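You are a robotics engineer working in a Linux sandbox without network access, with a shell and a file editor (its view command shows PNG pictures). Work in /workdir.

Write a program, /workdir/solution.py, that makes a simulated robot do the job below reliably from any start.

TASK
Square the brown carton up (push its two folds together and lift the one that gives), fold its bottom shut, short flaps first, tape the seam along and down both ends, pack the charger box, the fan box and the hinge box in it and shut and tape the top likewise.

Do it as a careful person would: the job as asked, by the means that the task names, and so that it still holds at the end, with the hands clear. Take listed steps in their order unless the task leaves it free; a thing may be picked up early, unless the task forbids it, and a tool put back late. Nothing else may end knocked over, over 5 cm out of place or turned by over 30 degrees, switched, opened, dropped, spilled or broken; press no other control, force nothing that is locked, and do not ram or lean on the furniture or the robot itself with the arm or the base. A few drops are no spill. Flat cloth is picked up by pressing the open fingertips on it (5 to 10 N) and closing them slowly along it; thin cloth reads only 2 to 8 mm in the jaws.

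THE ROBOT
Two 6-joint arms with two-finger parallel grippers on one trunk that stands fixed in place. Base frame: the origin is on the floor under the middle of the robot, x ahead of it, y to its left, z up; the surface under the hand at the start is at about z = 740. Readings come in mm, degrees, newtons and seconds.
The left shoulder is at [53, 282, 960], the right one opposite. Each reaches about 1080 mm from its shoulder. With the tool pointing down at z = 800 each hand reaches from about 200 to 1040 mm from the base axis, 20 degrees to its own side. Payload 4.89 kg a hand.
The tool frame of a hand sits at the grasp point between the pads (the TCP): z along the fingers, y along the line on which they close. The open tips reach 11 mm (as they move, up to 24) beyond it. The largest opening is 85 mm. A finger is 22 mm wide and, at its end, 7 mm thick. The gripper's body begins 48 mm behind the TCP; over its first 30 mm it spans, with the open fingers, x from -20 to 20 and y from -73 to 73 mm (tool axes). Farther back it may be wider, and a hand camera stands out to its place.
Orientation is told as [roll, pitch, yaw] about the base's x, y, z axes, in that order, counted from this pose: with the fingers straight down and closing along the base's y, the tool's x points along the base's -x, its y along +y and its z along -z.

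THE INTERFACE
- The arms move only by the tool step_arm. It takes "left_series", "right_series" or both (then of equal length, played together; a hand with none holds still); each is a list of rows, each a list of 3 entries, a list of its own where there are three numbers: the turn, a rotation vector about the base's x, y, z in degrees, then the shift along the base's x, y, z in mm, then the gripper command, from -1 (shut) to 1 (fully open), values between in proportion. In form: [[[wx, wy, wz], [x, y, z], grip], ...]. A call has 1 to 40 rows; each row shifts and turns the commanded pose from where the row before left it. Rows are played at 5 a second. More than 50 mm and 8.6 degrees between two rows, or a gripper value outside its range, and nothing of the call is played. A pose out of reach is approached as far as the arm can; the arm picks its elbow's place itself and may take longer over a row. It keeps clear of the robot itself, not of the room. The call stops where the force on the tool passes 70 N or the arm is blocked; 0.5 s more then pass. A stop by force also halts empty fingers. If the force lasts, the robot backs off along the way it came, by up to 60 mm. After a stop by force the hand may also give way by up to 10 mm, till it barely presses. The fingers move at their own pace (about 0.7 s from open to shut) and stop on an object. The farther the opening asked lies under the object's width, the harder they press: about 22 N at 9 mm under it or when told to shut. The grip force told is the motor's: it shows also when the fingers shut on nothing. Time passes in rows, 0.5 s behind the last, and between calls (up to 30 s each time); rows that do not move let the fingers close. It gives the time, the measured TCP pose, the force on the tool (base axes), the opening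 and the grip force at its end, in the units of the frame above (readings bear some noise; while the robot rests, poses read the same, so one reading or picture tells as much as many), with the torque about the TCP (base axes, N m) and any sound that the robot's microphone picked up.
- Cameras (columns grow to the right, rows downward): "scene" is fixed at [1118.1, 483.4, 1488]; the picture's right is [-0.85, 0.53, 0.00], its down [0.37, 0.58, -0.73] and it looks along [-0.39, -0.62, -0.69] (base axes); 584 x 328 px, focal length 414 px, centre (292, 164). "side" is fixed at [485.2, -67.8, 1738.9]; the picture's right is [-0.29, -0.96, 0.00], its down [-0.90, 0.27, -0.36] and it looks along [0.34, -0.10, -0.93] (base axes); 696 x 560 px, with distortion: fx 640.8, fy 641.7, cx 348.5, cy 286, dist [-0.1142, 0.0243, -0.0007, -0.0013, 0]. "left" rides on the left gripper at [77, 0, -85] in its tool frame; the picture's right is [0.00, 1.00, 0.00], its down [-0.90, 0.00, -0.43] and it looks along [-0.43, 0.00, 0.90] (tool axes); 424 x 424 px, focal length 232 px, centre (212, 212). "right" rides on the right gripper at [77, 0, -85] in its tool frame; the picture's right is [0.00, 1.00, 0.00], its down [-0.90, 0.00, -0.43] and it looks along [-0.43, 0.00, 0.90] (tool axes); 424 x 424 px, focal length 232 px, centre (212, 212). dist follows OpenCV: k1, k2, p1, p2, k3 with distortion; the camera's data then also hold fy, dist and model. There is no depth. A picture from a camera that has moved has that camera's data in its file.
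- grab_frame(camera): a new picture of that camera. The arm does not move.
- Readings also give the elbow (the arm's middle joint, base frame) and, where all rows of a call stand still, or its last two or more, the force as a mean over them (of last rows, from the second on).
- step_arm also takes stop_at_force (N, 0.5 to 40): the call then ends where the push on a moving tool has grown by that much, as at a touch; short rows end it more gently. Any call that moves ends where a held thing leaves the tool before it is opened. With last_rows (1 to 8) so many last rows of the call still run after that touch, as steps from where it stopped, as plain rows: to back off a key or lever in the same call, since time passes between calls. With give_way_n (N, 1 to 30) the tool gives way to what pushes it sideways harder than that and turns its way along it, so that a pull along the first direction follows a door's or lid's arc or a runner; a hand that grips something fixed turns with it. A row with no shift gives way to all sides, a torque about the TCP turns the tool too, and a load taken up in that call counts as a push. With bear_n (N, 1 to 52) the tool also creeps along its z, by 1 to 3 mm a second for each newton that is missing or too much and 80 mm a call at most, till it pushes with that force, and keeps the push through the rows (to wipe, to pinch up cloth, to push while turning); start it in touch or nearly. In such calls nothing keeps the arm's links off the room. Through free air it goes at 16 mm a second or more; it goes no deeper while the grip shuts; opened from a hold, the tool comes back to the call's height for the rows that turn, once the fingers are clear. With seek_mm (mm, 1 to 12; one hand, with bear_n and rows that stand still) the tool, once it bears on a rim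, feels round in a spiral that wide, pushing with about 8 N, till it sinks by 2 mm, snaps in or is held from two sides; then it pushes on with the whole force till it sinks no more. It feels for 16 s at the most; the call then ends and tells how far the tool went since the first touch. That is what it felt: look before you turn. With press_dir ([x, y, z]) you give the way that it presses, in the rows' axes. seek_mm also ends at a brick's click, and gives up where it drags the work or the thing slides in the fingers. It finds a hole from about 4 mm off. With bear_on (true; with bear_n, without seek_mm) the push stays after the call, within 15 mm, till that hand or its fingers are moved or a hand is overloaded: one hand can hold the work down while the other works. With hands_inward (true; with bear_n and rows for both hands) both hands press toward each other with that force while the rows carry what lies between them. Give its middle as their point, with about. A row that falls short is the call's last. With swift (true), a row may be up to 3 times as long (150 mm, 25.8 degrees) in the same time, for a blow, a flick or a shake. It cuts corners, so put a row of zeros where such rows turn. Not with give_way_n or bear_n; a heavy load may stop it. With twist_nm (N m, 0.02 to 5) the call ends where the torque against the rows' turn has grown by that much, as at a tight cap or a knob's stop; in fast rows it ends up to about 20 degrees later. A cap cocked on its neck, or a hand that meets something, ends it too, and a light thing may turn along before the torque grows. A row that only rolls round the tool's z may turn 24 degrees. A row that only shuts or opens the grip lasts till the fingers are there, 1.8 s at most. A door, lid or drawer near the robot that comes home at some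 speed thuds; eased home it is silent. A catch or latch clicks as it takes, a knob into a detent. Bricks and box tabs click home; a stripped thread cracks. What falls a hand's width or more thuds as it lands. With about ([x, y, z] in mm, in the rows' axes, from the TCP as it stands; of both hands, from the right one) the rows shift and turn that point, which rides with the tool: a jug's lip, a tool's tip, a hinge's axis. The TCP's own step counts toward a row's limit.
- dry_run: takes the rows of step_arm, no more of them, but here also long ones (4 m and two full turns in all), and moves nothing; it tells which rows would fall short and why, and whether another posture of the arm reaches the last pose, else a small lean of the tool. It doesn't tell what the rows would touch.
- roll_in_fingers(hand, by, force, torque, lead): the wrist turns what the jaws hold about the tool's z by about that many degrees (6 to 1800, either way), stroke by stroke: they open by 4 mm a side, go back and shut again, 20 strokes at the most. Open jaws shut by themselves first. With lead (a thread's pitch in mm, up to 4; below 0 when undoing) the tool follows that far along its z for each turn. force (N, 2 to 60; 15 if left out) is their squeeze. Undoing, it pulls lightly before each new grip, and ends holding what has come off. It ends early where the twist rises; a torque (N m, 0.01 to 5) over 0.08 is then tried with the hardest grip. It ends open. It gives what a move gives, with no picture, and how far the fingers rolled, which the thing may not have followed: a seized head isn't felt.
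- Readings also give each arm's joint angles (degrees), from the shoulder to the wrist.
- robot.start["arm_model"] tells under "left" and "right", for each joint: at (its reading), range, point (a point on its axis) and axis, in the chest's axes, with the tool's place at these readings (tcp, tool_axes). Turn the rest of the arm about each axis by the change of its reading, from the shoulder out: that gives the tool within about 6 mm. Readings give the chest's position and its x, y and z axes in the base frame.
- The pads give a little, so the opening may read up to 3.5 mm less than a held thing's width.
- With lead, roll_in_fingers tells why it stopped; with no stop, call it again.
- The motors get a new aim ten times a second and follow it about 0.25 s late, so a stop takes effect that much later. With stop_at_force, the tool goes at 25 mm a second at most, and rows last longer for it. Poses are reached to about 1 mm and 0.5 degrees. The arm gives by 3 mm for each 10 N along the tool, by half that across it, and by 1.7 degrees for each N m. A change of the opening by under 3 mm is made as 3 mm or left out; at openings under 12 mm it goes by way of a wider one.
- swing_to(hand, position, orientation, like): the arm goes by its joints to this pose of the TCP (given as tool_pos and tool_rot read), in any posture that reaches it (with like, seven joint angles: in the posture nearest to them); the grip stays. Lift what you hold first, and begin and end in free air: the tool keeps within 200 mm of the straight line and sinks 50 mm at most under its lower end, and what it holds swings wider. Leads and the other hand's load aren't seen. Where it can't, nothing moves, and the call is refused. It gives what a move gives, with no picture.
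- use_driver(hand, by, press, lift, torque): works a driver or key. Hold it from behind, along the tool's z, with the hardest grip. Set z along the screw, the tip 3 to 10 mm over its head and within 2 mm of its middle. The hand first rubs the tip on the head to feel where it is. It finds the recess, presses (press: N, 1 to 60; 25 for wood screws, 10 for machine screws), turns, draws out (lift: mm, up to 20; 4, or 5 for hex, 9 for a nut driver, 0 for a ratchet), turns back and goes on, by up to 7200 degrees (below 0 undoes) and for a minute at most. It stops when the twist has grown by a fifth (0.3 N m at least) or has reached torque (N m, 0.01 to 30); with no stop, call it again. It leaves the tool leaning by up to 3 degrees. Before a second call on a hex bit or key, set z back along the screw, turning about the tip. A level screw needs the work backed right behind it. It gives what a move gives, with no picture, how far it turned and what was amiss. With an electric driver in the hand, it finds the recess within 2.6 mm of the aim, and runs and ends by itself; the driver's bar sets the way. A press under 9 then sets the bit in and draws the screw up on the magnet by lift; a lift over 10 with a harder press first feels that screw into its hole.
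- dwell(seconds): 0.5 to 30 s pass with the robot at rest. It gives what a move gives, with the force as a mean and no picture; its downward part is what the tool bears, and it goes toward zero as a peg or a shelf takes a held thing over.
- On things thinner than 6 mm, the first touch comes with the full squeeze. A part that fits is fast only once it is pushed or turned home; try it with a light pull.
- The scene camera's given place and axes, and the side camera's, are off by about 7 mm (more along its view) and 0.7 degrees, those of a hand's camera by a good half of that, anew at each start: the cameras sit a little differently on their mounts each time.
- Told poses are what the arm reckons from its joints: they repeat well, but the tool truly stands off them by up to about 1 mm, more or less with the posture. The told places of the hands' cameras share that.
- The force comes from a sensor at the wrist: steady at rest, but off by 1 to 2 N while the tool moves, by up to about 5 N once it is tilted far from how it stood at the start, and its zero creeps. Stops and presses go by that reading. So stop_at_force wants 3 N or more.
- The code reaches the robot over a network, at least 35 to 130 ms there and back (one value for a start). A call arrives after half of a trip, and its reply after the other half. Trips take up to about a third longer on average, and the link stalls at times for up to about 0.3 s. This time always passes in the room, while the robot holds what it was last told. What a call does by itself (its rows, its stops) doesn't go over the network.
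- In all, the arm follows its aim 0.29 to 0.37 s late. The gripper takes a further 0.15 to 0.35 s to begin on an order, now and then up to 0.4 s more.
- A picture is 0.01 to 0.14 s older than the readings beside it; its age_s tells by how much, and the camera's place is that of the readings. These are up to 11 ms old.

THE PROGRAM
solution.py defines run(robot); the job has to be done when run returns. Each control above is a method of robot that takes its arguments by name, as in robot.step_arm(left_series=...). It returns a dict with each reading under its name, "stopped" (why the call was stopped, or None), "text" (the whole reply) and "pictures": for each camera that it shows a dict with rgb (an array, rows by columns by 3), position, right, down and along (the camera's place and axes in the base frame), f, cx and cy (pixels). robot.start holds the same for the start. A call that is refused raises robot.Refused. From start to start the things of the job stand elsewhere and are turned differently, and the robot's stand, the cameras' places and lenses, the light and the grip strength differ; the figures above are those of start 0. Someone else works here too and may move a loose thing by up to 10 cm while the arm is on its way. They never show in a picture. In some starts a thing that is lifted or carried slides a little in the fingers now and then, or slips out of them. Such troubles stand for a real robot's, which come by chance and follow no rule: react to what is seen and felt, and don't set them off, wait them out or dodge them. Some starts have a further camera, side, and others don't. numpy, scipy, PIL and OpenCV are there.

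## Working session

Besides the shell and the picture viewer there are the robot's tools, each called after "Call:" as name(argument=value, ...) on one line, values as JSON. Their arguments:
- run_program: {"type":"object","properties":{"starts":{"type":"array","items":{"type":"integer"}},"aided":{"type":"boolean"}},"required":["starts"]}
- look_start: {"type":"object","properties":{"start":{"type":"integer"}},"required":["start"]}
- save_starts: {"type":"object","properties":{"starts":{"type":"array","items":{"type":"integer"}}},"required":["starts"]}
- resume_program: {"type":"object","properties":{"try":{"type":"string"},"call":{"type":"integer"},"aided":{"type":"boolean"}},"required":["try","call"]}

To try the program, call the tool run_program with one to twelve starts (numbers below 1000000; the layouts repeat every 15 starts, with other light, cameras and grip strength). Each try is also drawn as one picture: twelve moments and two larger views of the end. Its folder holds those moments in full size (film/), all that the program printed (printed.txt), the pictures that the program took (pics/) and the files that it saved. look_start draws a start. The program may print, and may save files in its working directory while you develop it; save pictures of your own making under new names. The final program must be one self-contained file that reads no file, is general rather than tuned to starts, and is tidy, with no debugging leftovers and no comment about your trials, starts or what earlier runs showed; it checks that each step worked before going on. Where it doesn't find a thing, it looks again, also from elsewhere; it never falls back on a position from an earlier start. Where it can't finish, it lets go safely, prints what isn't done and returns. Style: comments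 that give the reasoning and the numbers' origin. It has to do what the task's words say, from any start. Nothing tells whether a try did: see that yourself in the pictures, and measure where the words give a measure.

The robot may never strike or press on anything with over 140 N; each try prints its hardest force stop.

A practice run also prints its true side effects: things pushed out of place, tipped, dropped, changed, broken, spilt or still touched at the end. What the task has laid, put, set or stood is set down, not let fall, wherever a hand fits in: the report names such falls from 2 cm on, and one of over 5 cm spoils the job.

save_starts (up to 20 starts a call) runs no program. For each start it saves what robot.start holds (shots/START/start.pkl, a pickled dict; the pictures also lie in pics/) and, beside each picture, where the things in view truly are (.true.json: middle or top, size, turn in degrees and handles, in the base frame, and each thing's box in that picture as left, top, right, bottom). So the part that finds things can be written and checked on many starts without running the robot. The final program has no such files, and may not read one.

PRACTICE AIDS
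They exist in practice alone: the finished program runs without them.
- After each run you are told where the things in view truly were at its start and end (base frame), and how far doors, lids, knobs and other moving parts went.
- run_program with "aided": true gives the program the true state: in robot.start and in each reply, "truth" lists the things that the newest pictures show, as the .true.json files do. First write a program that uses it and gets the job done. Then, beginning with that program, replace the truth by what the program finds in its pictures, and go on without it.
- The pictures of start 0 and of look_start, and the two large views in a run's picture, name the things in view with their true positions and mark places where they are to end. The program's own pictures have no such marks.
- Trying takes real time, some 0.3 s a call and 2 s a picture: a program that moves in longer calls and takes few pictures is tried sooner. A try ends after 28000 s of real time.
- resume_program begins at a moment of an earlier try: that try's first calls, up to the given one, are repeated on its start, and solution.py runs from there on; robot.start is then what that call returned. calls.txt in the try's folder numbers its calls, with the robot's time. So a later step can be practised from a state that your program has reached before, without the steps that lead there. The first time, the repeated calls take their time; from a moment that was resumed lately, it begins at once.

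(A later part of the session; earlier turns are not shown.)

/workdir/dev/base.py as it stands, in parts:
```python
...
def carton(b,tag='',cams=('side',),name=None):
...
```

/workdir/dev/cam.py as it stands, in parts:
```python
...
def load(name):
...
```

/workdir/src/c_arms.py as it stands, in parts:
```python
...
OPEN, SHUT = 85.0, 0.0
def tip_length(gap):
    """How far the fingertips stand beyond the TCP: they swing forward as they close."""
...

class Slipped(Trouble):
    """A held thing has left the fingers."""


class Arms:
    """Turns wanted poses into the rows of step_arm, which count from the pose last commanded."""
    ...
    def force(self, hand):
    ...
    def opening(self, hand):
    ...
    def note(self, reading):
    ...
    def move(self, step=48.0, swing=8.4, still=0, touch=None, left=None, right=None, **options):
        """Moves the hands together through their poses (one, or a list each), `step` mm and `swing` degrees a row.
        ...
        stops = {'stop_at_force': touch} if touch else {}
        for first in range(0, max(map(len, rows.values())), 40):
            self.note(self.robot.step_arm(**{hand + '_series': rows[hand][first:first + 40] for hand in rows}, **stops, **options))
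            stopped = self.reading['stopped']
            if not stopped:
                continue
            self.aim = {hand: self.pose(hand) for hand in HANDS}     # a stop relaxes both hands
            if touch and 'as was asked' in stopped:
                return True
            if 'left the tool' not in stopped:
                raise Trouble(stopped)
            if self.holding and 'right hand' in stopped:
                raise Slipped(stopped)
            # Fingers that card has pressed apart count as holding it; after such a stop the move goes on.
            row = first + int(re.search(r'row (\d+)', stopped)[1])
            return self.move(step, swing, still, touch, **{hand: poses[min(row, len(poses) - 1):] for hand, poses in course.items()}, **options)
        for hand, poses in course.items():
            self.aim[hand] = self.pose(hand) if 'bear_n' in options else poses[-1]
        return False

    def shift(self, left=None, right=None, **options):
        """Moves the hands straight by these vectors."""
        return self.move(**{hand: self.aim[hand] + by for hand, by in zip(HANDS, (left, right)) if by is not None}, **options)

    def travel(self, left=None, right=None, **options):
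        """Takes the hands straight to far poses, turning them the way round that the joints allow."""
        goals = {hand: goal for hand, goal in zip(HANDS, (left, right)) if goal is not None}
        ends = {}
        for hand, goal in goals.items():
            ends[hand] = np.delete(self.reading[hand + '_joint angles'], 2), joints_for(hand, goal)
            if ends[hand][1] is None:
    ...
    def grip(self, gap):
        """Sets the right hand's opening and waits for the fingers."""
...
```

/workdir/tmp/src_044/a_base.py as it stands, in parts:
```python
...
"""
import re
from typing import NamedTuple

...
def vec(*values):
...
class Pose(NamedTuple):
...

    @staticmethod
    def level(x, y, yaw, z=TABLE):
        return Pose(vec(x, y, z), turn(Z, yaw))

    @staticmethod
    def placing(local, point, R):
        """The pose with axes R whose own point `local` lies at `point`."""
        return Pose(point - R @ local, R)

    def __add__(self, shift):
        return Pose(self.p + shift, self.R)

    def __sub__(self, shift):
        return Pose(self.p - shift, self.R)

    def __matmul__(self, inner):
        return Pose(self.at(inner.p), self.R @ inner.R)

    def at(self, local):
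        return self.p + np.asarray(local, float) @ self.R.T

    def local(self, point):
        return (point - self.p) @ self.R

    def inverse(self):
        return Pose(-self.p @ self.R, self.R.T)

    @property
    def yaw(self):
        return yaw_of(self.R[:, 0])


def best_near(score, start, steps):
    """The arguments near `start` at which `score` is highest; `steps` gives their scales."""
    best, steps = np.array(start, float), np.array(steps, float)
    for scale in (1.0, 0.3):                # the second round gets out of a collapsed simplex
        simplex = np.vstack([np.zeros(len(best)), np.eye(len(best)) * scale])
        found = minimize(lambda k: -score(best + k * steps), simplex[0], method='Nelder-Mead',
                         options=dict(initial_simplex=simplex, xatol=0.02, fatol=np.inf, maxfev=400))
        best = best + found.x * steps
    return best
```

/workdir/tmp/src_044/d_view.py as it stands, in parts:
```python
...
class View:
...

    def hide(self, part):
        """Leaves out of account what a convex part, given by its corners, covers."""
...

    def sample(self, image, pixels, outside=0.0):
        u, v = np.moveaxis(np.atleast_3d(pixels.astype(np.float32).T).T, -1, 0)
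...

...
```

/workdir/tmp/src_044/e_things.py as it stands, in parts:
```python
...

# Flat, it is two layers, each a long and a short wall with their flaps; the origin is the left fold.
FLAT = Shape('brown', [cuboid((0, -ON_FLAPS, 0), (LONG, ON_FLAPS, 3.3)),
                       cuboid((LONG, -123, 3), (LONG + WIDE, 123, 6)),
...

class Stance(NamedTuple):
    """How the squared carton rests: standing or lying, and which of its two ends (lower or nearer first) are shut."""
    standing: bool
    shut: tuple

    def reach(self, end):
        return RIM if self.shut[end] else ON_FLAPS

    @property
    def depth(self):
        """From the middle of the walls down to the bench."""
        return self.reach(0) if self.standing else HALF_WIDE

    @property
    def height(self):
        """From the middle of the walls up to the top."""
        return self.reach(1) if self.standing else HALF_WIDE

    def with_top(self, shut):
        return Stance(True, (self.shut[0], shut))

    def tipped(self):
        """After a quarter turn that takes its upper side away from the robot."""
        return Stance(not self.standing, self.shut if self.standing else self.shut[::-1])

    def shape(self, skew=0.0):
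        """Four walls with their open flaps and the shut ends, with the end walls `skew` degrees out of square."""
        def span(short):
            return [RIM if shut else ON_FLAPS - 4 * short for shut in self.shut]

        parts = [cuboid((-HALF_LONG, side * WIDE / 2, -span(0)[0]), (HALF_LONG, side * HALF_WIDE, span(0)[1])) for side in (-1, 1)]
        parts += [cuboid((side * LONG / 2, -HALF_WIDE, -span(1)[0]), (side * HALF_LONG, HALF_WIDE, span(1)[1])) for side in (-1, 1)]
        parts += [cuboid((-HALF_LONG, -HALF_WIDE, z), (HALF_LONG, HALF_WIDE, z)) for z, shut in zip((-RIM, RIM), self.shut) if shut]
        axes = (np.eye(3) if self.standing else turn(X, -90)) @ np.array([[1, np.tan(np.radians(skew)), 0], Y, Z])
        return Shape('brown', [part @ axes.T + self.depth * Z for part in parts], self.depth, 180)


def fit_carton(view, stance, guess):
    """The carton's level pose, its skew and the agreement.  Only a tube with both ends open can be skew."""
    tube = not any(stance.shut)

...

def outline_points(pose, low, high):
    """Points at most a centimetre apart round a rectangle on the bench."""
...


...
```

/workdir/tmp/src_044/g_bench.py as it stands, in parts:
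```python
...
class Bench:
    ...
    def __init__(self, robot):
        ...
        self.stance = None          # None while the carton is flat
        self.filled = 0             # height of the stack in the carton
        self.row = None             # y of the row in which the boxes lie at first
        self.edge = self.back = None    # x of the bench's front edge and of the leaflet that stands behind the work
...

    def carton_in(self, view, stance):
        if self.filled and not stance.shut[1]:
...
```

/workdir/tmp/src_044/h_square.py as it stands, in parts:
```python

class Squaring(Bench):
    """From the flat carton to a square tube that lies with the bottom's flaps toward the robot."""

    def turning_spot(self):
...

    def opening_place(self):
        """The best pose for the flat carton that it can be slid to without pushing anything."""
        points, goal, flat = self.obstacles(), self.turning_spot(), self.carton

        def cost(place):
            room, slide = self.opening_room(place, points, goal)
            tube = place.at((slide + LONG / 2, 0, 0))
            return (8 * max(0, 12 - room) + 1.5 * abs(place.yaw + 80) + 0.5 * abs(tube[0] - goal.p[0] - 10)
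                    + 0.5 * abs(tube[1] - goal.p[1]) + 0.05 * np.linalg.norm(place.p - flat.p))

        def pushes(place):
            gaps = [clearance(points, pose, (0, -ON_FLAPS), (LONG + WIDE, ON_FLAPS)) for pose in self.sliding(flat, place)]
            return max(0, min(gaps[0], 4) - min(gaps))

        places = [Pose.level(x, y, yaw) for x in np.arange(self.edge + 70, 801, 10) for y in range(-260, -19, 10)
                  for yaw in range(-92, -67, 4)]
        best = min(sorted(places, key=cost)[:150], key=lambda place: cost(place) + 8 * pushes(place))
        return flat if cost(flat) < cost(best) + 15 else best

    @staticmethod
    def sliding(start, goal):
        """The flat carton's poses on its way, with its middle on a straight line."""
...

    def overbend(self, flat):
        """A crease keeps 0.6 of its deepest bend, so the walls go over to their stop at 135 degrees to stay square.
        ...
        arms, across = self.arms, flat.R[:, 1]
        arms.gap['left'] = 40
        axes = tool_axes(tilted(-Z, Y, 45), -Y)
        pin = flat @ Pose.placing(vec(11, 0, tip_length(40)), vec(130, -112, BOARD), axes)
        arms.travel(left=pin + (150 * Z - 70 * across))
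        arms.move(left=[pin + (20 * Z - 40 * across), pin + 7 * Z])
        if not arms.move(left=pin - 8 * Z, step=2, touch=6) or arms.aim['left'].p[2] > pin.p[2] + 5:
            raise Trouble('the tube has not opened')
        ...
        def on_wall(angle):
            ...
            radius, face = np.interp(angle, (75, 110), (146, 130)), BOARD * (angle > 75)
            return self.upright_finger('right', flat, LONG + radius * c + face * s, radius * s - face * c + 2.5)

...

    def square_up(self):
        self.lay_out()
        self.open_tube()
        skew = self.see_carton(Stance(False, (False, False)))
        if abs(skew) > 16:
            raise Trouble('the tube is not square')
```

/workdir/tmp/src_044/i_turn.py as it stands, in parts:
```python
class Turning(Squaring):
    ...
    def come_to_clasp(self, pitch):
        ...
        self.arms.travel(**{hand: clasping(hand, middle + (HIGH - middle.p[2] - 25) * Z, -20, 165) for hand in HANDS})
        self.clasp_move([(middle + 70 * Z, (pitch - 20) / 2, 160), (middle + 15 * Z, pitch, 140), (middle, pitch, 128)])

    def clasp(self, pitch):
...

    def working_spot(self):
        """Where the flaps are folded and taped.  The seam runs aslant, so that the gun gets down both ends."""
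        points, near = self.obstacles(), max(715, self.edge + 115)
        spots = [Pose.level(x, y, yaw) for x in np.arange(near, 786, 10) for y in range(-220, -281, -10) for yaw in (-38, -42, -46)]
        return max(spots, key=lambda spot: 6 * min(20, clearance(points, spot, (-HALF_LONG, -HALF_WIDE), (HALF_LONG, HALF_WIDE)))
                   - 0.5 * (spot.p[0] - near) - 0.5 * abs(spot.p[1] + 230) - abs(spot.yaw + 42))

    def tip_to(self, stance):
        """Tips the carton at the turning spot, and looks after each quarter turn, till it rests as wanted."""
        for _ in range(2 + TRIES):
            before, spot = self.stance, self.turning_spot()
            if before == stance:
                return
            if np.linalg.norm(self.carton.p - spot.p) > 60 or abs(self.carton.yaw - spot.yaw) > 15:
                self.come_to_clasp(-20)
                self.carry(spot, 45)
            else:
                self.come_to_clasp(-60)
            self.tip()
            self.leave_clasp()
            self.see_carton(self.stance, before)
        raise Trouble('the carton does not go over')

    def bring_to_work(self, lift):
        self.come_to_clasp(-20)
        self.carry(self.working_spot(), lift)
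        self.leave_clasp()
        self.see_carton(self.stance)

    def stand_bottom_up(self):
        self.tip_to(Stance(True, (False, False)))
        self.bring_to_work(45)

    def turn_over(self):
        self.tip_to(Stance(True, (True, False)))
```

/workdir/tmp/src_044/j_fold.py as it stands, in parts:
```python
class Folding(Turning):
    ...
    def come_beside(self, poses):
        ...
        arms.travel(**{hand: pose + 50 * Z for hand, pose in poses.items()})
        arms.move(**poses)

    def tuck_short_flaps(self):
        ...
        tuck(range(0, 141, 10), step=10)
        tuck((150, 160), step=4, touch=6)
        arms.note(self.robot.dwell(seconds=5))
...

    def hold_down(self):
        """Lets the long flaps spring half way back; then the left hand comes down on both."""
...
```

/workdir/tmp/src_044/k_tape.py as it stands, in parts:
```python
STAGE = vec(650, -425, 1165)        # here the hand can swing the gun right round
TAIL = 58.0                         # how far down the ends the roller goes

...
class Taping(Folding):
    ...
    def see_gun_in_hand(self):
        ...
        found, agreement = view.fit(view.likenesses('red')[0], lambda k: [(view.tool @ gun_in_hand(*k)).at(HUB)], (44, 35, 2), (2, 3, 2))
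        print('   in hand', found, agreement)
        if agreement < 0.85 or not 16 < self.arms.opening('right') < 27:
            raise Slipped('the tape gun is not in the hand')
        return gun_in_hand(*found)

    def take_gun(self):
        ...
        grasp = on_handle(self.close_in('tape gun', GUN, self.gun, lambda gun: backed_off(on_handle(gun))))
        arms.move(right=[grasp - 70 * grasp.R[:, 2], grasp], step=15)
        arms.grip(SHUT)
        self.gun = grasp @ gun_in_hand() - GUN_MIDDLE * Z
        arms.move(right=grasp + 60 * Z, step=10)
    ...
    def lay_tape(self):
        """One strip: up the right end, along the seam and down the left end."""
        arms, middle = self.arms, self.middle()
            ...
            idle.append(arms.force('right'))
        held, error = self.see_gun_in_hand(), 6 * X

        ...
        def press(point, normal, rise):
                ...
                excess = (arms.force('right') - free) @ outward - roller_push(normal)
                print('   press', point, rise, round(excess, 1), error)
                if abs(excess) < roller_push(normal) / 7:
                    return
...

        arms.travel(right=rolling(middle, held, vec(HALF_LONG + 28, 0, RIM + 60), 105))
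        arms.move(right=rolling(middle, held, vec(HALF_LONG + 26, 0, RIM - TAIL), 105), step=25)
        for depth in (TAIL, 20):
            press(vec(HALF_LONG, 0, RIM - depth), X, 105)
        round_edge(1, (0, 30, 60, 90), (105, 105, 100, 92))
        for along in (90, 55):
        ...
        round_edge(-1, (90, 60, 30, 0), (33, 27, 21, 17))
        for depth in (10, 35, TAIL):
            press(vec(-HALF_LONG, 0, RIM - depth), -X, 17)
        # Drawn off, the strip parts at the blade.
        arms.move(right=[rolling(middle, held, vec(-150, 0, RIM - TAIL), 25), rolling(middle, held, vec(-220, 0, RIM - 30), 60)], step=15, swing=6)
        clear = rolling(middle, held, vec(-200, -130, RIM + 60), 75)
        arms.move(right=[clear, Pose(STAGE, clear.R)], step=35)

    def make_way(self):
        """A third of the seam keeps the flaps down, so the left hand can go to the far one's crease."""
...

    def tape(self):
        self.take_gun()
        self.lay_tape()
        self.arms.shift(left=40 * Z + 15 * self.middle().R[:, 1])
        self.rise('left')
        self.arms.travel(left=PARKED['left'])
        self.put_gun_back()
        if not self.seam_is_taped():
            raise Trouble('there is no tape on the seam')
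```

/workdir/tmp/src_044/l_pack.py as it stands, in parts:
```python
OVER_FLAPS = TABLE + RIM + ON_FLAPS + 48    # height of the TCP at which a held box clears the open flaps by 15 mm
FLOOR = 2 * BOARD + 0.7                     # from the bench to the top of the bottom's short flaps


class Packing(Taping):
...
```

```bash
cd /workdir
ls shots | tr '\n' ' '; python3 - <<'E'
exec(open('/workdir/dev/v.py').read())
import os
L={}
for s in range(15):
    T={}
    for f in glob.glob(f'/workdir/shots/{s}/pics/*.true.json'):
        d=json.load(open(f)); d=d if isinstance(d,list) else d.get('things',d)
        for t in (d if isinstance(d,list) else d.values()):
            if isinstance(t,dict) and 'name' in t: T[t['name']]=t
    if s==0: print(list(T)[:40])
    g=lambda n:(T[n]['centre'][0],T[n]['centre'][1],T[n]['yaw']) if n in T else None
    gun=(*T['red tape gun']['handles'][0][:2],T['red tape gun']['yaw']) if 'red tape gun' in T else None
    L[s]=dict(c=g('brown carton'),gun=gun,ch=g('charger box'),fan=g('fan box'),hinge=g('hinge box'),plug=g('green plug'))
    print(s,*[f'{k}={tuple(int(x) for x in v) if v else None}' for k,v in L[s].items()])
pickle.dump(L,open('/workdir/tmp/layouts.pkl','wb'))
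E
cat dev/t2.py | head -30; cat dev/col2.py
```

```text
0 1 10 11 12 13 14 2 3 4 5 6 7 8 9 ['brown carton', 'charger box', 'brown carton inside', 'fan box', 'hinge box', 'brown carton back bottom flap', 'brown carton back wall', 'brown carton front bottom flap', 'green plug', 'brown carton left bottom flap', 'white plug', 'brown carton back top flap', 'brown carton left wall', 'red plug', 'yellow plug', 'brown carton front top flap']
0 c=(795, -165, -90) gun=None ch=(682, 46, 109) fan=(1026, 4, 82) hinge=(956, 53, -87) plug=(836, 160, 1)
1 c=(761, -295, -61) gun=None ch=(675, -76, 147) fan=(847, -52, 57) hinge=(996, -64, 143) plug=(836, 60, 1)
2 c=(795, -165, -90) gun=None ch=(680, 5, -7) fan=(820, 25, 0) hinge=(942, 69, 162) plug=(836, 160, 1)
3 c=(808, -178, -115) gun=None ch=(686, 28, -158) fan=(855, 14, -34) hinge=(1001, 53, 27) plug=(836, 160, 1)
4 c=(845, -165, -90) gun=None ch=(725, -16, 10) fan=(852, 29, 67) hinge=(1011, 12, -82) plug=(886, 160, 1)
5 c=(845, -215, -90) gun=None ch=(740, 2, 54) fan=(870, 20, 148) hinge=(1015, -59, 2) plug=(886, 110, 1)
6 c=(820, -227, -116) gun=(699, -608, 7) ch=(820, -4, 86) fan=(685, -36, 35) hinge=(938, -6, 77) plug=(836, 160, 1)
7 c=(806, -189, -108) gun=None ch=(704, 26, 37) fan=(889, 37, 124) hinge=(1009, 36, -74) plug=(836, 160, 1)
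8 c=(805, -181, -88) gun=(789, -668, 25) ch=(729, 41, -157) fan=(862, 31, 8) hinge=(1016, 48, -34) plug=None
9 c=(845, -165, -90) gun=None ch=(689, 61, -96) fan=(776, 18, -93) hinge=(957, 44, 134) plug=None
10 c=(790, -234, -75) gun=None ch=(712, -14, -91) fan=(803, -52, 168) hinge=(951, -35, 127) plug=(886, 110, 1)
11 c=(809, -188, -88) gun=None ch=(682, 26, 126) fan=(853, 1, 25) hinge=(982, 36, -48) plug=(836, 160, 1)
12 c=(815, -164, -87) gun=None ch=(663, 12, 98) fan=(776, 17, 101) hinge=(955, 66, -172) plug=(836, 160, 1)
13 c=(813, -220, -89) gun=None ch=(690, -13, -101) fan=(831, -30, 29) hinge=(999, -40, 173) plug=(836, 110, 1)
14 c=(779, -266, -99) gun=None ch=(711, -48, -74) fan=(869, -68, -28) hinge=(961, 25, 176) plug=(836, 110, 1)
exec(open('dev/v.py').read()); exec(open('dev/col2.py').read())
import sys
H=gun_in_hand()
def states(M,far=105,near=17):
    S=[]
    for a,b,r in((0,0,64),(45,40,64),(88,60,35),(88,90,35)): S.append((f'sh{b}',short_flap('left',M,a,r),0,short_flap('right',M,b,65),85,None))
    for a in(0,45,90): S.append((f'lf{a}',long_flap('left',M,a,56),0,short_flap('right',M,90,65),85,None))
    for a in(0,45,90): S.append((f'rf{a}',long_flap('left',M,90,50),0,long_flap('right',M,a,56),0,None))
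    T=RIM+8
    for n,w in(('far',(122,RIM-60,far)),('cor',(120,T,far)),('top',(100,T,85)),('mid',(10,T,85))): S.append((n,holding_down(M),66,rolling(M,H,*w),22,1))
    for n,w in(('m2',(10,T,85)),('m3',(-40,T,70)),('m4',(-80,T,50)),('nc',(-115,T,30)),('nw',(-122,RIM-10,near)),('ne',(-122,RIM-60,near)),('off',(-190,RIM,near))): S.append((n,long_flap('left',M,90,22),0,rolling(M,H,*w),22,1))
    return S
def ev(x,y,gam,z,edge=590,show=False,**k):
    M=Pose.level(x,y,-gam,z); m=999
    for n,L,gl,R,gr,g in states(M,**k):
        if not reaches('left',L): return 'L-'+n
        if not reaches('right',R): return 'R-'+n
        A=balls('left',L,gl); B=balls('right',R,gr)
        if g: B=np.vstack([B,gunballs(R@H)])
        d=dict(arm=dist(A,B)+(20 if not g else 0),**{'l'+k[:2]:v for k,v in room(balls('left',L,gl,('tips',)),edge).items()},**{'r'+k[:2]:v for k,v in room(B,edge).items() if z>850 or k!='things'})
        if show: print(n,{k:round(v) for k,v in d.items() if v<70},joints_for('left',L),joints_for('right',R))
        w=min(d,key=d.get)
        if d[w]<m: m=d[w]; W=n+w
    return f'{W}{m:.0f}'
if __name__=='__main__':
  ev(735,-240,45,867,show=True)
  for z in(867,792.7):
    print(z)
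    for y in(-200,-240,-280):
        for x in(720,760,800): print(f'  {x} {y}',*[f'{g}:{ev(x,y,g,z):9s}' for g in(30,35,40,45,50,55)])
# offline capsule model on top of src
def links(h,P):
    q=joints_for(h,P)
    if q is None: return None
    q1,q2,q3,q4,q5,q6=q; e=heading(q1); n=heading(q1+90); d=lambda a:tilted(Z,e,a)
    S=SHOULDER; E=S+425*d(q2); W1=E+392*d(q2+q3); a5=d(q2+q3-q4+90); W2=W1+134*n; W=W2+100*a5
    L=np.array([S+138*n,E+138*n,E,W1,W2,W]); 
    if h=='left': L[:,1]*=-1
    return L
def seg(a,b,r,step=20):
    n=int(np.ceil(np.linalg.norm(b-a)/step))+1; return np.column_stack([np.linspace(a,b,n),np.full(n,r)])
def handballs(P,gap):
    p=P.p; x,y,z=P.R.T; o=gap/2+3.5; t=tip_length(gap); k=45+gap*.12
    return dict(w3=seg(p-z*262,p-z*115,40),
      cam=np.vstack([seg(p+x*84-z*88,p+x*84-z*88,17),seg(p+x*40-z*110,p+x*80-z*92,8,8)]),block=seg(p-x*42-z*100,p-x*42-z*112,20,10),
      hand=np.vstack([seg(p-z*66-y*k,p-z*66+y*k,20,8),seg(p-z*90-y*20,p-z*90+y*20,30,8)]+[seg(p-z*45+y*j*(o+13),p+z*(t-32)+y*j*(o+7),12,8) for j in(-1,1)]),
      tips=np.vstack([seg(p+z*(t-30)+y*j*o+x*i,p+z*(t-3.5)+y*j*o+x*i,3.5,6) for j in(-1,1) for i in(-7.5,0,7.5)]))
def parts(h,P,gap=0):
    L=links(h,P)
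    if L is None: return None
    S,E2,E,W1,W2,W=L; n=unit(W2-W1); a5=unit(W-W2)
    return dict(upper=seg(S,E2,60),elbow=seg(E2+n*10,E,60),fore=seg(E,W1,45),w1=seg(W1-n*20,W2,45),w2=seg(W2-a5*20,W,45),**handballs(P,gap))
def balls(h,P,gap=0,skip=()):
    d=parts(h,P,gap); return None if d is None else np.vstack([v for k,v in d.items() if k not in skip])
def gunballs(G):
    L=[seg(vec(-45,0,0),vec(50,0,0),20,10),seg(vec(235,-34,-15),vec(235,-34,15),11,10),seg(vec(160,0,-16),vec(220,-15,-16),12,10),seg(vec(160,25,0),vec(212,-5,0),24,10)]
    L+=[np.array([[127+32*np.cos(t),25+32*np.sin(t),0,30]]) for t in np.arange(8)*np.pi/4]
    B=np.vstack(L); B[:,:3]=G.at(B[:,:3]); return B
def dist(A,B): return (np.linalg.norm(A[:,None,:3]-B[None,:,:3],axis=2)-A[:,None,3]-B[None,:,3]).min()
def boxd(A,lo,hi,P=None):
    c=A[:,:3] if P is None else P.local(A[:,:3])
    return (np.linalg.norm(np.maximum(0,np.maximum(vec(*lo)-c,c-vec(*hi))),axis=1)-A[:,3]).min()
def room(A,edge=590):
    return dict(table=boxd(A,(edge,-800,0),(1300,900,740)),things=min(boxd(A,(edge+25,-100,0),(1100,900,776)),boxd(A,(edge+60,0,0),(830,900,790))),
        leaf=boxd(A,(970,-500,0),(1300,0,850)),wall=(A[:,1]-A[:,3]).min()+765)
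```

```bash
cd /workdir && cat > dev/sub.py <<'E'
def sub(f,a,b):
    f='/workdir/'+f; s=open(f).read(); assert s.count(a)==1,(f,s.count(a),a); open(f,'w').write(s.replace(a,b))
def between(f,a,b,new):
    """replace from the start of a up to (not including) b; b=None: to the end"""
    f='/workdir/'+f; s=open(f).read(); assert s.count(a)==1,(f,s.count(a),a); i=s.index(a); j=len(s) if b is None else s.index(b,i); open(f,'w').write(s[:i]+new+s[j:])
E
python3 - <<'E'
exec(open('/workdir/dev/sub.py').read())
# ---- arms
between('src/c_arms.py',"        for first in range(0, max(map(len, rows.values())), 40):","    def shift(self",'''        for first in range(0, max(map(len, rows.values())), 40):
            self.note(self.robot.step_arm(**{hand + '_series': rows[hand][first:first + 40] for hand in rows}, **stops, **options))
            stopped, text = self.reading['stopped'], self.reading['text']
            if not stopped and 'bear_n' not in options and any(float(mm) > 12 for mm in re.findall(r'short by ([\\d.]+) mm', text)):
                stopped = 'a pose is out of reach'
            if not stopped:
                continue
            self.aim = {hand: self.pose(hand) for hand in HANDS}     # a stop relaxes both hands
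            if touch and 'as was asked' in stopped:
                return True
            if 'left the tool' not in stopped:
                raise Trouble(stopped)
            if self.holding and 'right hand' in stopped:
                self.holding = False
                raise Trouble('the thing has slipped out of the fingers')
            # Fingers that card has pressed apart count as holding it; after such a stop the move goes on.
            row = first + int(re.search(r'row (\\d+)', stopped)[1])
            return self.move(step, swing, still, touch, **{hand: poses[min(row, len(poses) - 1):] for hand, poses in course.items()}, **options)
        for hand, poses in course.items():
            strayed = 'bear_n' in options or f'{hand} hand out of reach' in self.reading['text']
            self.aim[hand] = self.pose(hand) if strayed else poses[-1]
        return False

    def approach(self, touch=12, **paths):
        """A move through what should be free air close to things: it ends at a touch."""
        if self.move(touch=touch, **paths):
            raise Trouble('something is in the way')

''')
sub('src/c_arms.py','''class Slipped(Trouble):
    """A held thing has left the fingers."""


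''','')
# ---- view
between('src/d_view.py',"    def hide(self, part):","    def sample(",'''    def without(self, part):
        """This view, leaving out of account what a convex part, given by its corners, covers."""
        view, mask = copy.copy(self), self.hidden.astype(np.uint8)
        cv2.fillConvexPoly(mask, cv2.convexHull(np.round(self.pixels(part)).astype(np.int32)), 1)
        view.hidden = mask > 0
        return view

''')
sub('src/a_base.py','import re\n','import copy\nimport re\n')
# ---- things
between('src/e_things.py',"class Stance(NamedTuple):","def outline_points(",'''class Stance(NamedTuple):
    """How the opened carton rests: standing or lying, and which of its two ends (lower or nearer first) are shut."""
    standing: bool
    shut: tuple
    ajar: bool = False              # the long flaps of the shut top have sprung half way back

    def reach(self, end):
        return RIM if self.shut[end] else ON_FLAPS

    @property
    def depth(self):
        """From the middle of the walls down to the bench."""
        return self.reach(0) if self.standing else HALF_WIDE

    @property
    def height(self):
        """From the middle of the walls up to the top."""
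        return self.reach(1) if self.standing else HALF_WIDE

    def with_top(self, shut, ajar=False):
        return Stance(True, (self.shut[0], shut), ajar)

    def tipped(self):
        """After a quarter turn that takes its upper side away from the robot."""
        return Stance(not self.standing, self.shut if self.standing else self.shut[::-1])

    def parts(self, skew=0.0):
        """Four walls with their open flaps and the shut ends, with the end walls `skew` degrees out of square."""
        def span(short):
            return [RIM if shut else ON_FLAPS - 4 * short for shut in self.shut]

        parts = [cuboid((-HALF_LONG, side * WIDE / 2, -span(0)[0]), (HALF_LONG, side * HALF_WIDE, span(0)[1])) for side in (-1, 1)]
        parts += [cuboid((side * LONG / 2, -HALF_WIDE, -span(1)[0]), (side * HALF_LONG, HALF_WIDE, span(1)[1])) for side in (-1, 1)]
        parts += [cuboid((-HALF_LONG, -HALF_WIDE, z), (HALF_LONG, HALF_WIDE, z)) for z, shut in zip((-RIM, RIM), self.shut) if shut]
        parts += [np.array([vec(x, side * HALF_WIDE, RIM) + tilted(Z, -side * Y, 50) * radius for x in (-HALF_LONG, HALF_LONG) for radius in (0, FLAP)])
                  for side in (-1, 1) if self.ajar]
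        c, s = cos_sin(skew)
        axes = (np.eye(3) if self.standing else turn(X, -90)) @ np.column_stack([X, vec(-s, c, 0), Z])
        return [part @ axes.T + self.depth * (1 if self.standing else c) * Z for part in parts]


TUBE = Stance(False, (False, False))        # as it lies when it has just been opened


def fit_carton(view, stance, guess, skew=0.0):
    """The carton's level pose, its skew and the agreement.  Only a tube with both ends open can be skew."""
    count = 3 if any(stance.shut) else 4

    def model(k):
        pose = Pose.level(*k[:3])
        return [pose.at(part) for part in stance.parts(*k[3:])]

    found, agreement = view.fit(view.likenesses('brown')[0], model, (*guess.p[:2], guess.yaw, skew)[:count], (8, 8, 4, 4)[:count])
    return Pose.level(*found[:3]), sum(found[3:]), agreement


''')
# ---- bench
sub('src/g_bench.py',"        self.filled = 0             # height of the stack in the carton\n","""        self.filled = FLOOR         # how high over the bench the next box comes to lie
        self.attempt = 0            # how often the step at hand has failed
""")
sub('src/e_things.py',"\n# Flat, it is two layers","FLOOR = 2 * BOARD + 0.7             # from the bench to the top of the bottom's short flaps\n\n# Flat, it is two layers")
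sub('src/l_pack.py',"FLOOR = 2 * BOARD + 0.7                     # from the bench to the top of the bottom's short flaps\n","")
between('src/g_bench.py',"    def carton_in(self",None,'''    def carton_in(self, view, stance, skew=0.0):
        if self.filled > FLOOR and not stance.shut[1]:
            view = view.without(self.carton.at(cuboid((-64, -34, 0), (64, 34, self.filled))))
        return fit_carton(view, stance, self.carton, skew)

    def see_carton(self, *stances, held=False, skew=0.0):
        """Looks at the carton from above and takes the stance that agrees best; gives the skew.

        The left hand gets out of the way unless it holds the flaps.
        """
        self.rise(*HANDS[held:])
        for distance, slant, yaw in ((340, 14, 0), (400, 24, 20), (400, 5, 0), (340, 14, 0)):
            top = vec(*self.carton.p[:2].clip((650, -400), (850, -120)), TABLE + stances[0].depth + stances[0].height - 40)
            view = self.look('right', watching(top, distance, slant, yaw + 35 * held), **({} if held else {'left': PARKED['left']}))
            fits = [(*self.carton_in(view, stance, skew), stance) for stance in stances]
            pose, found_skew, agreement, stance = max(fits, key=lambda fit: fit[2])
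            moved = np.linalg.norm(pose.p - self.carton.p)
            if agreement > 0.6:
                self.carton = Pose.level(*pose.p[:2], wrap(pose.yaw + 60, 180) - 60)
            if agreement > SURE['brown'] and moved < 70:
                self.stance = stance
                return found_skew
        raise Trouble('the carton is not as it should be')
''')
# ---- squaring
between('src/h_square.py',"    def opening_place(self):","    @staticmethod\n    def sliding",'''    def opening_place(self):
        """The best pose for the flat carton that it can be slid to without pushing anything."""
        points, goal, flat = self.obstacles(), self.turning_spot(), self.carton

        def cost(place):
            room, slide = self.opening_room(place, points, goal)
            tube = place.at((slide + LONG / 2, 0, 0))
            return (8 * max(0, 12 - room) + 1.5 * abs(place.yaw + 80) + 0.5 * abs(tube[0] - goal.p[0] - 10)
                    + 0.5 * abs(tube[1] - goal.p[1]) + 0.05 * np.linalg.norm(place.p - flat.p)
                    + 1000 * (not reaches('left', self.finger('left', place, -9, 0), self.finger('left', place, -9, 70))))

        def pushes(place):
            gaps = [clearance(points, pose, (0, -ON_FLAPS), (LONG + WIDE, ON_FLAPS)) for pose in self.sliding(flat, place)]
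            return max(0, min(gaps[0], 4) - min(gaps))

        places = [Pose.level(x, y, yaw) for x in np.arange(self.edge + 70, 801, 10) for y in range(-260, -19, 10)
                  for yaw in range(-92, -67, 4)]
        best = min(sorted(places, key=cost)[:150], key=lambda place: cost(place) + 8 * pushes(place))
        return flat if cost(flat) < cost(best) + 15 else best

''')
between('src/h_square.py',"    @staticmethod\n    def upright_finger","    def overbend(self",'''    @staticmethod
    def finger(hand, flat, along, height, lean=4.5):
        """Shut fingers `height` over the bench, with the edge of their tips that faces the flat carton at `along`.

        Both point a little to the right.  So they push on the ends of the long walls, and the folds give from
        15 N on; upright they meet the corners of the short walls, which need 25 N or jam.
        """
        outward = -X if hand == 'left' else X
        axes = turn(Y, -lean) @ tool_axes(tilted(-Z, Y, 15), outward)
        height += 22 * cos_sin(lean)[1] * (hand == 'left')
        return flat @ Pose.placing(vec(-11, 0, tip_length(SHUT)), vec(along, 0, height), axes)

    def slide_flat(self, goal):
        """Drags the flat carton under two fingertips: their rubber holds it better than the bench does."""
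        def fingers(height):
            return {'left': self.finger('left', self.carton, 70, height, 30), 'right': self.finger('right', self.carton, 290, height, 0)}

        arms = self.arms
        arms.gap = dict.fromkeys(HANDS, SHUT)
        arms.travel(**fingers(75))
        arms.approach(**fingers(18))
        arms.move(**fingers(18), still=6, bear_n=6, press_dir=[0, 0, -1])
        grips = {hand: self.carton.inverse() @ arms.aim[hand] for hand in HANDS}
        arms.move(**{hand: [pose @ grips[hand] for pose in self.sliding(self.carton, goal)] for hand in HANDS},
                  step=12, swing=3, bear_n=6, press_dir=[0, 0, -1])
        arms.shift(left=60 * Z, right=60 * Z)
        self.carton = goal

    def lay_out(self):
        """Leaves the flat carton, freshly seen, where both of its folds are free and within reach."""
        for _ in range(TRIES):
            goal = self.opening_place()
            if goal is not self.carton:
                self.slide_flat(goal)
            self.rise('left')
            over = watching(self.carton.at((LONG / 2 + WIDE / 2, 0, 0)), 330, 10, self.carton.yaw + 90)
            self.find_flat(self.look('right', over, left=PARKED['left']))
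            if np.linalg.norm(self.carton.p - goal.p) < 10 and abs(self.carton.yaw - goal.yaw) < 4:
                return

    def take_between(self):
        """Sets a finger on the bench beside each fold and closes in; gives the heights at which they met the bench."""
        arms, flat, floor = self.arms, self.carton, {}
        arms.gap = dict.fromkeys(HANDS, SHUT)
        start = {'left': self.finger('left', flat, -9, 0), 'right': self.finger('right', flat, LONG + WIDE + 13, 0)}
        arms.travel(**{hand: start[hand] + 70 * Z for hand in HANDS})
        arms.approach(touch=6, **{hand: start[hand] + 7 * Z for hand in HANDS})
        for hand in HANDS:
            if not arms.move(**{hand: start[hand] - 8 * Z}, step=2, touch=4) or arms.aim[hand].p[2] > start[hand].p[2] + 4.5:
                raise Trouble('a finger did not come down on the bench beside the fold')
            floor[hand] = arms.aim[hand].p[2] - start[hand].p[2]
        arms.shift(right=1.5 * Z)
        if not arms.shift(right=-45 * flat.R[:, 0], step=3, touch=8):
            raise Trouble('the flat carton is not between the fingers')
        self.carton = flat - 9 * flat.R[:, 0]
        return floor

    def open_tube(self):
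        """Pushes the folds together and lifts the right one as it gives; gives the pose of the left fold.

        The right fold swings about the crease of the long wall that lies on the bench.  Until it is well up the
        finger aims inside that arc: the two arms together push with 1.3 N for each mm of that squeeze.
        """
        def on_fold(frame, angle, squeeze=0.0):
            c, s = cos_sin(angle)
            return self.finger('right', frame, LONG + WIDE * c - squeeze, floor['right'] + WIDE * s - 3.5, np.interp(angle, (15, 40), (4.5, 0)))

        def stop(frame, lean):
            return self.finger('left', frame, 0, floor['left'], lean)

        slide = self.opening_room(self.carton, self.obstacles(), self.turning_spot())[1]
        floor = self.take_between()
        arms, flat, along, squeeze = self.arms, self.carton, self.carton.R[:, 0], 23 + 4 * self.attempt
        self.stance, self.carton = TUBE, flat + (LONG / 2 + 60) * along
        arms.move(left=[stop(flat, 4.5)] * 3, right=[on_fold(flat, angle, squeeze) for angle in (2.7, 6, 12)], step=3)
        arms.move(right=[on_fold(flat, 25, 11), on_fold(flat, 40, 4)], step=8, still=2)
        if arms.force('right') @ along > 21:            # opened, it pushes back with 10 N here; as a plate, with 30
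            arms.move(right=[on_fold(flat, 25), on_fold(flat, 10), on_fold(flat, 2, -8)], step=10)
            raise Trouble('the folds do not give')
        course = [(flat + share * slide * along, angle, lean) for angle, lean, share in ((55, 7, 0.3), (70, 12, 0.7), (80, 18, 1))]
        arms.move(left=[stop(frame, lean) for frame, _, lean in course], right=[on_fold(frame, angle) for frame, angle, _ in course], step=10, swing=4)
        flat = course[-1][0]
        arms.move(right=[on_fold(flat, angle) for angle in (65, 50, 35, 25)] + [on_fold(flat, 15, -2)], step=20)
        arms.move(left=[arms.aim['left'] + (20 * Z - 8 * along), arms.aim['left'] + (150 * Z - 18 * along)],
                  right=[arms.aim['right'], arms.aim['right'] + (30 * Z + 25 * along)])
        return flat

''')
sub('src/h_square.py',"self.upright_finger('right', flat, LONG + radius * c + face * s, radius * s - face * c + 2.5)","self.finger('right', flat, LONG + radius * c + face * s, radius * s - face * c + 2.5, 0)")
sub('src/h_square.py',"""        arms.gap['left'] = 40
""","""        arms.gap, self.carton = {'left': 40, 'right': SHUT}, flat + LONG / 2 * flat.R[:, 0]
""")
sub('src/h_square.py',"""        arms.move(left=[pin + (20 * Z - 40 * across), pin + 7 * Z])
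""","""        arms.move(left=pin + (20 * Z - 40 * across))
        arms.approach(left=pin + 7 * Z)
""")
between('src/h_square.py',"    def square_up(self):",None,'''    def square_up(self):
        skew = 90 if self.stance is None else self.see_carton(TUBE, skew=50)
        if skew > 70:
            if self.attempt:
                self.stance = None
                self.find_flat()
            self.lay_out()
            self.overbend(self.open_tube())
        elif skew > MOST_SKEW:
            flat = self.carton - (LONG + WIDE * cos_sin(skew)[1]) / 2 * self.carton.R[:, 0]
            self.arms.travel(right=self.finger('right', flat, LONG + WIDE + 15, 200, 0))
            self.arms.approach(right=self.finger('right', flat, LONG + WIDE + 15, 45, 0))
            self.overbend(flat)
        if abs(self.see_carton(TUBE)) > MOST_SKEW:
            raise Trouble('the tube is not square')
''')
sub('src/h_square.py','\n\nclass Squaring(Bench):','\n\nMOST_SKEW = 16.0                    # from here the clasp and the short flaps bring the walls square\n\n\nclass Squaring(Bench):')
# ---- turning
sub('src/i_turn.py',"""        self.clasp_move([(middle + 70 * Z, (pitch - 20) / 2, 160), (middle + 15 * Z, pitch, 140), (middle, pitch, 128)])
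""","""        if self.clasp_move([(middle + 70 * Z, (pitch - 20) / 2, 160), (middle + 15 * Z, pitch, 140), (middle, pitch, 128)], touch=14):
            raise Trouble('something is in the way beside the carton')
""")
between('src/i_turn.py',"    def working_spot(self):",None,'''    def working_spot(self):
        """Where the flaps are folded and taped.  The seam runs aslant, so that the gun gets down both ends."""
        points, near = self.obstacles(), max(715, self.edge + 115)
        spots = [Pose.level(x, y, yaw) for x in np.arange(near, 786, 10) for y in range(-220, -281, -10) for yaw in (-38, -42, -46)]
        spots = [spot for spot in spots if reaches('left', *(tucking('left', spot + self.stance.depth * Z, angle) for angle in (0, 100, 160)))]
        return max(spots, key=lambda spot: 6 * min(20, clearance(points, spot, (-HALF_LONG, -HALF_WIDE), (HALF_LONG, HALF_WIDE)))
                   - 0.5 * (spot.p[0] - near) - 0.5 * abs(spot.p[1] + 230) - abs(spot.yaw + 42))

    def tip_to(self, stance):
        """Tips the carton at the turning spot, and looks after each quarter turn, till it rests as wanted."""
        def stances():
            return dict.fromkeys(itertools.accumulate(range(3), lambda last, _: last.tipped(), initial=self.stance))

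        if self.attempt:
            self.see_carton(*stances())
        for _ in range(2 + TRIES):
            if self.stance == stance:
                return
            spot = self.turning_spot()
            if np.linalg.norm(self.carton.p - spot.p) > 60 or abs(self.carton.yaw - spot.yaw) > 15:
                self.come_to_clasp(-20)
                self.carry(spot, 45)
            else:
                self.come_to_clasp(-60)
            self.tip()
            self.leave_clasp()
            self.see_carton(*stances())
        raise Trouble('the carton does not go over')

    def bring_to_work(self, lift):
        spot = self.working_spot()
        self.come_to_clasp(-20)
        self.carry(spot, lift)
        self.leave_clasp()
        self.see_carton(self.stance)
        if np.linalg.norm(self.carton.p - spot.p) > 25 or abs(self.carton.yaw - spot.yaw) > 8:
            raise Trouble('the carton has not come along')

    def stand_bottom_up(self):
        self.tip_to(TUBE.tipped())
        self.bring_to_work(45)

    def turn_over(self):
        self.tip_to(Stance(True, (True, False)))
''')
sub('src/a_base.py','import copy\n','import copy\nimport itertools\n')
# ---- folding
sub('src/j_fold.py',"        arms.move(**poses)\n","        arms.approach(**poses)\n")
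sub('src/j_fold.py',"tuck((150, 160), step=4, touch=6)","tuck((150, 160 + 5 * self.attempt), step=4, touch=6)")
between('src/j_fold.py',"    def hold_down(self):",None,'''    def release_long_flaps(self):
        """They spring half way back, which still keeps the short flaps down."""
        self.bend_long_flaps(HANDS, (75, 60, 45), step=15)
        self.stance = self.stance.with_top(True, ajar=True)
        self.arms.shift(left=50 * Z, right=Z * (HIGH - self.arms.aim['right'].p[2]))

    def hold_down(self):
        """The left hand comes down on both long flaps; its height and a picture tell that they are shut."""
        arms, hold = self.arms, holding_down(self.middle())
        arms.gap['left'] = HOLD_GAP
        arms.travel(left=hold + 75 * Z, right=PARKED['right'])
        arms.move(left=hold + 3 * Z, step=8)
        self.keep_pressing(hold)
        if abs(arms.pose('left').p[2] - hold.p[2]) > 7:
            raise Trouble('the flaps do not come down')
        self.see_carton(self.stance.with_top(True), held=True)

    def fold(self):
        """Short flaps, long flaps; it ends with the left hand holding them."""
        if self.attempt:
            self.see_carton(self.stance.with_top(False), self.stance.with_top(True, ajar=True))
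        if not self.stance.ajar:
            if self.boxes:          # the empty tube stands on its flaps, which a push from one side would bend
                self.tuck_short_flaps()
                self.fold_long_flaps(*HANDS)
            else:
                self.hold_short_flaps()
                for hand in HANDS:
                    self.fold_long_flaps(hand)
            self.release_long_flaps()
        self.hold_down()
''')
# ---- taping
sub('src/k_tape.py',"TAIL = 58.0                         # how far down the ends the roller goes","TAIL = 44.0                         # how far down the ends the roller goes: the tape then ends short of the other strip")
sub('src/k_tape.py',"""        print('   in hand', found, agreement)
        if agreement < 0.85 or not 16 < self.arms.opening('right') < 27:
            raise Slipped('the tape gun is not in the hand')
""","""        if agreement < 0.85 or not 16 < self.arms.opening('right') < 27:
            self.arms.holding = self.arms.opening('right') > 8
            raise Trouble('the tape gun is not well in the hand')
""")
sub('src/k_tape.py',"                print('   press', point, rise, round(excess, 1), error)\n","")
sub('src/k_tape.py',"""        arms.move(right=[grasp - 70 * grasp.R[:, 2], grasp], step=15)
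        arms.grip(SHUT)
""","""        arms.move(right=grasp - 70 * grasp.R[:, 2], step=15)
        arms.approach(right=grasp)
        arms.grip(SHUT)
        if not arms.holding:
            raise Trouble('the fingers have missed the tape gun')
""")
sub('src/k_tape.py',"""        for depth in (TAIL, 20):
            press(vec(HALF_LONG, 0, RIM - depth), X, 105)
""","""        press(vec(HALF_LONG, 0, RIM - TAIL), X, 105)
        along_end(1, (28, 12), 105)
""")
sub('src/k_tape.py',"""        for depth in (10, 35, TAIL):
            press(vec(-HALF_LONG, 0, RIM - depth), -X, 17)
""","""        press(vec(-HALF_LONG, 0, RIM - 8), -X, 17)
        along_end(-1, (26, TAIL), 17)
""")
sub('src/k_tape.py',"""        arms.travel(right=rolling(middle, held, vec(HALF_LONG + 28""","""        def along_end(side, depths, rise):
            arms.heard = ''
            for depth in depths:
                press(vec(side * HALF_LONG, 0, RIM - depth), side * X, rise)
            pulled.append('rip' in arms.heard)

        arms.travel(right=rolling(middle, held, vec(HALF_LONG + 28""")
sub('src/k_tape.py',"held, error = self.see_gun_in_hand(), 6 * X","held, error, pulled = self.see_gun_in_hand(), 6 * X, []")
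sub('src/k_tape.py','''"""One strip: up the right end, along the seam and down the left end."""''','''"""One strip: up the right end, along the seam and down the left end.  Tells whether it was heard to unroll on both ends."""''')
sub('src/k_tape.py',"""        arms.move(right=[clear, Pose(STAGE, clear.R)], step=35)
""","""        arms.move(right=[clear, Pose(STAGE, clear.R)], step=35)
        return all(pulled)
""")
sub('src/k_tape.py',"        self.see_carton(self.stance)\n        view = self.last_view","        self.see_carton(self.stance, self.stance.with_top(True, ajar=True))\n        view = self.last_view")
between('src/k_tape.py',"    def tape(self):",None,'''    def tape(self):
        if self.attempt:
            self.see_carton(self.stance.with_top(True), self.stance.with_top(True, ajar=True))
            self.hold_down()
        self.take_gun()
        ends_taped = self.lay_tape()
        self.arms.shift(left=40 * Z + 15 * self.middle().R[:, 1])
        self.rise('left')
        self.arms.travel(left=PARKED['left'])
        self.put_gun_back()
        if not (self.seam_is_taped() and ends_taped):
            raise Trouble('the tape has not taken')
''')
E
grep -n "Slipped\|upright_finger\|\.hide(" src/*.py
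```

```text
src/l_pack.py:95:            view.hide((view.tool @ on_box(Pose(np.zeros(3), np.eye(3)), size).inverse()).at(cuboid(size * (-0.58, -0.58, 0), size * (0.58, 0.58, 1.1))))
```

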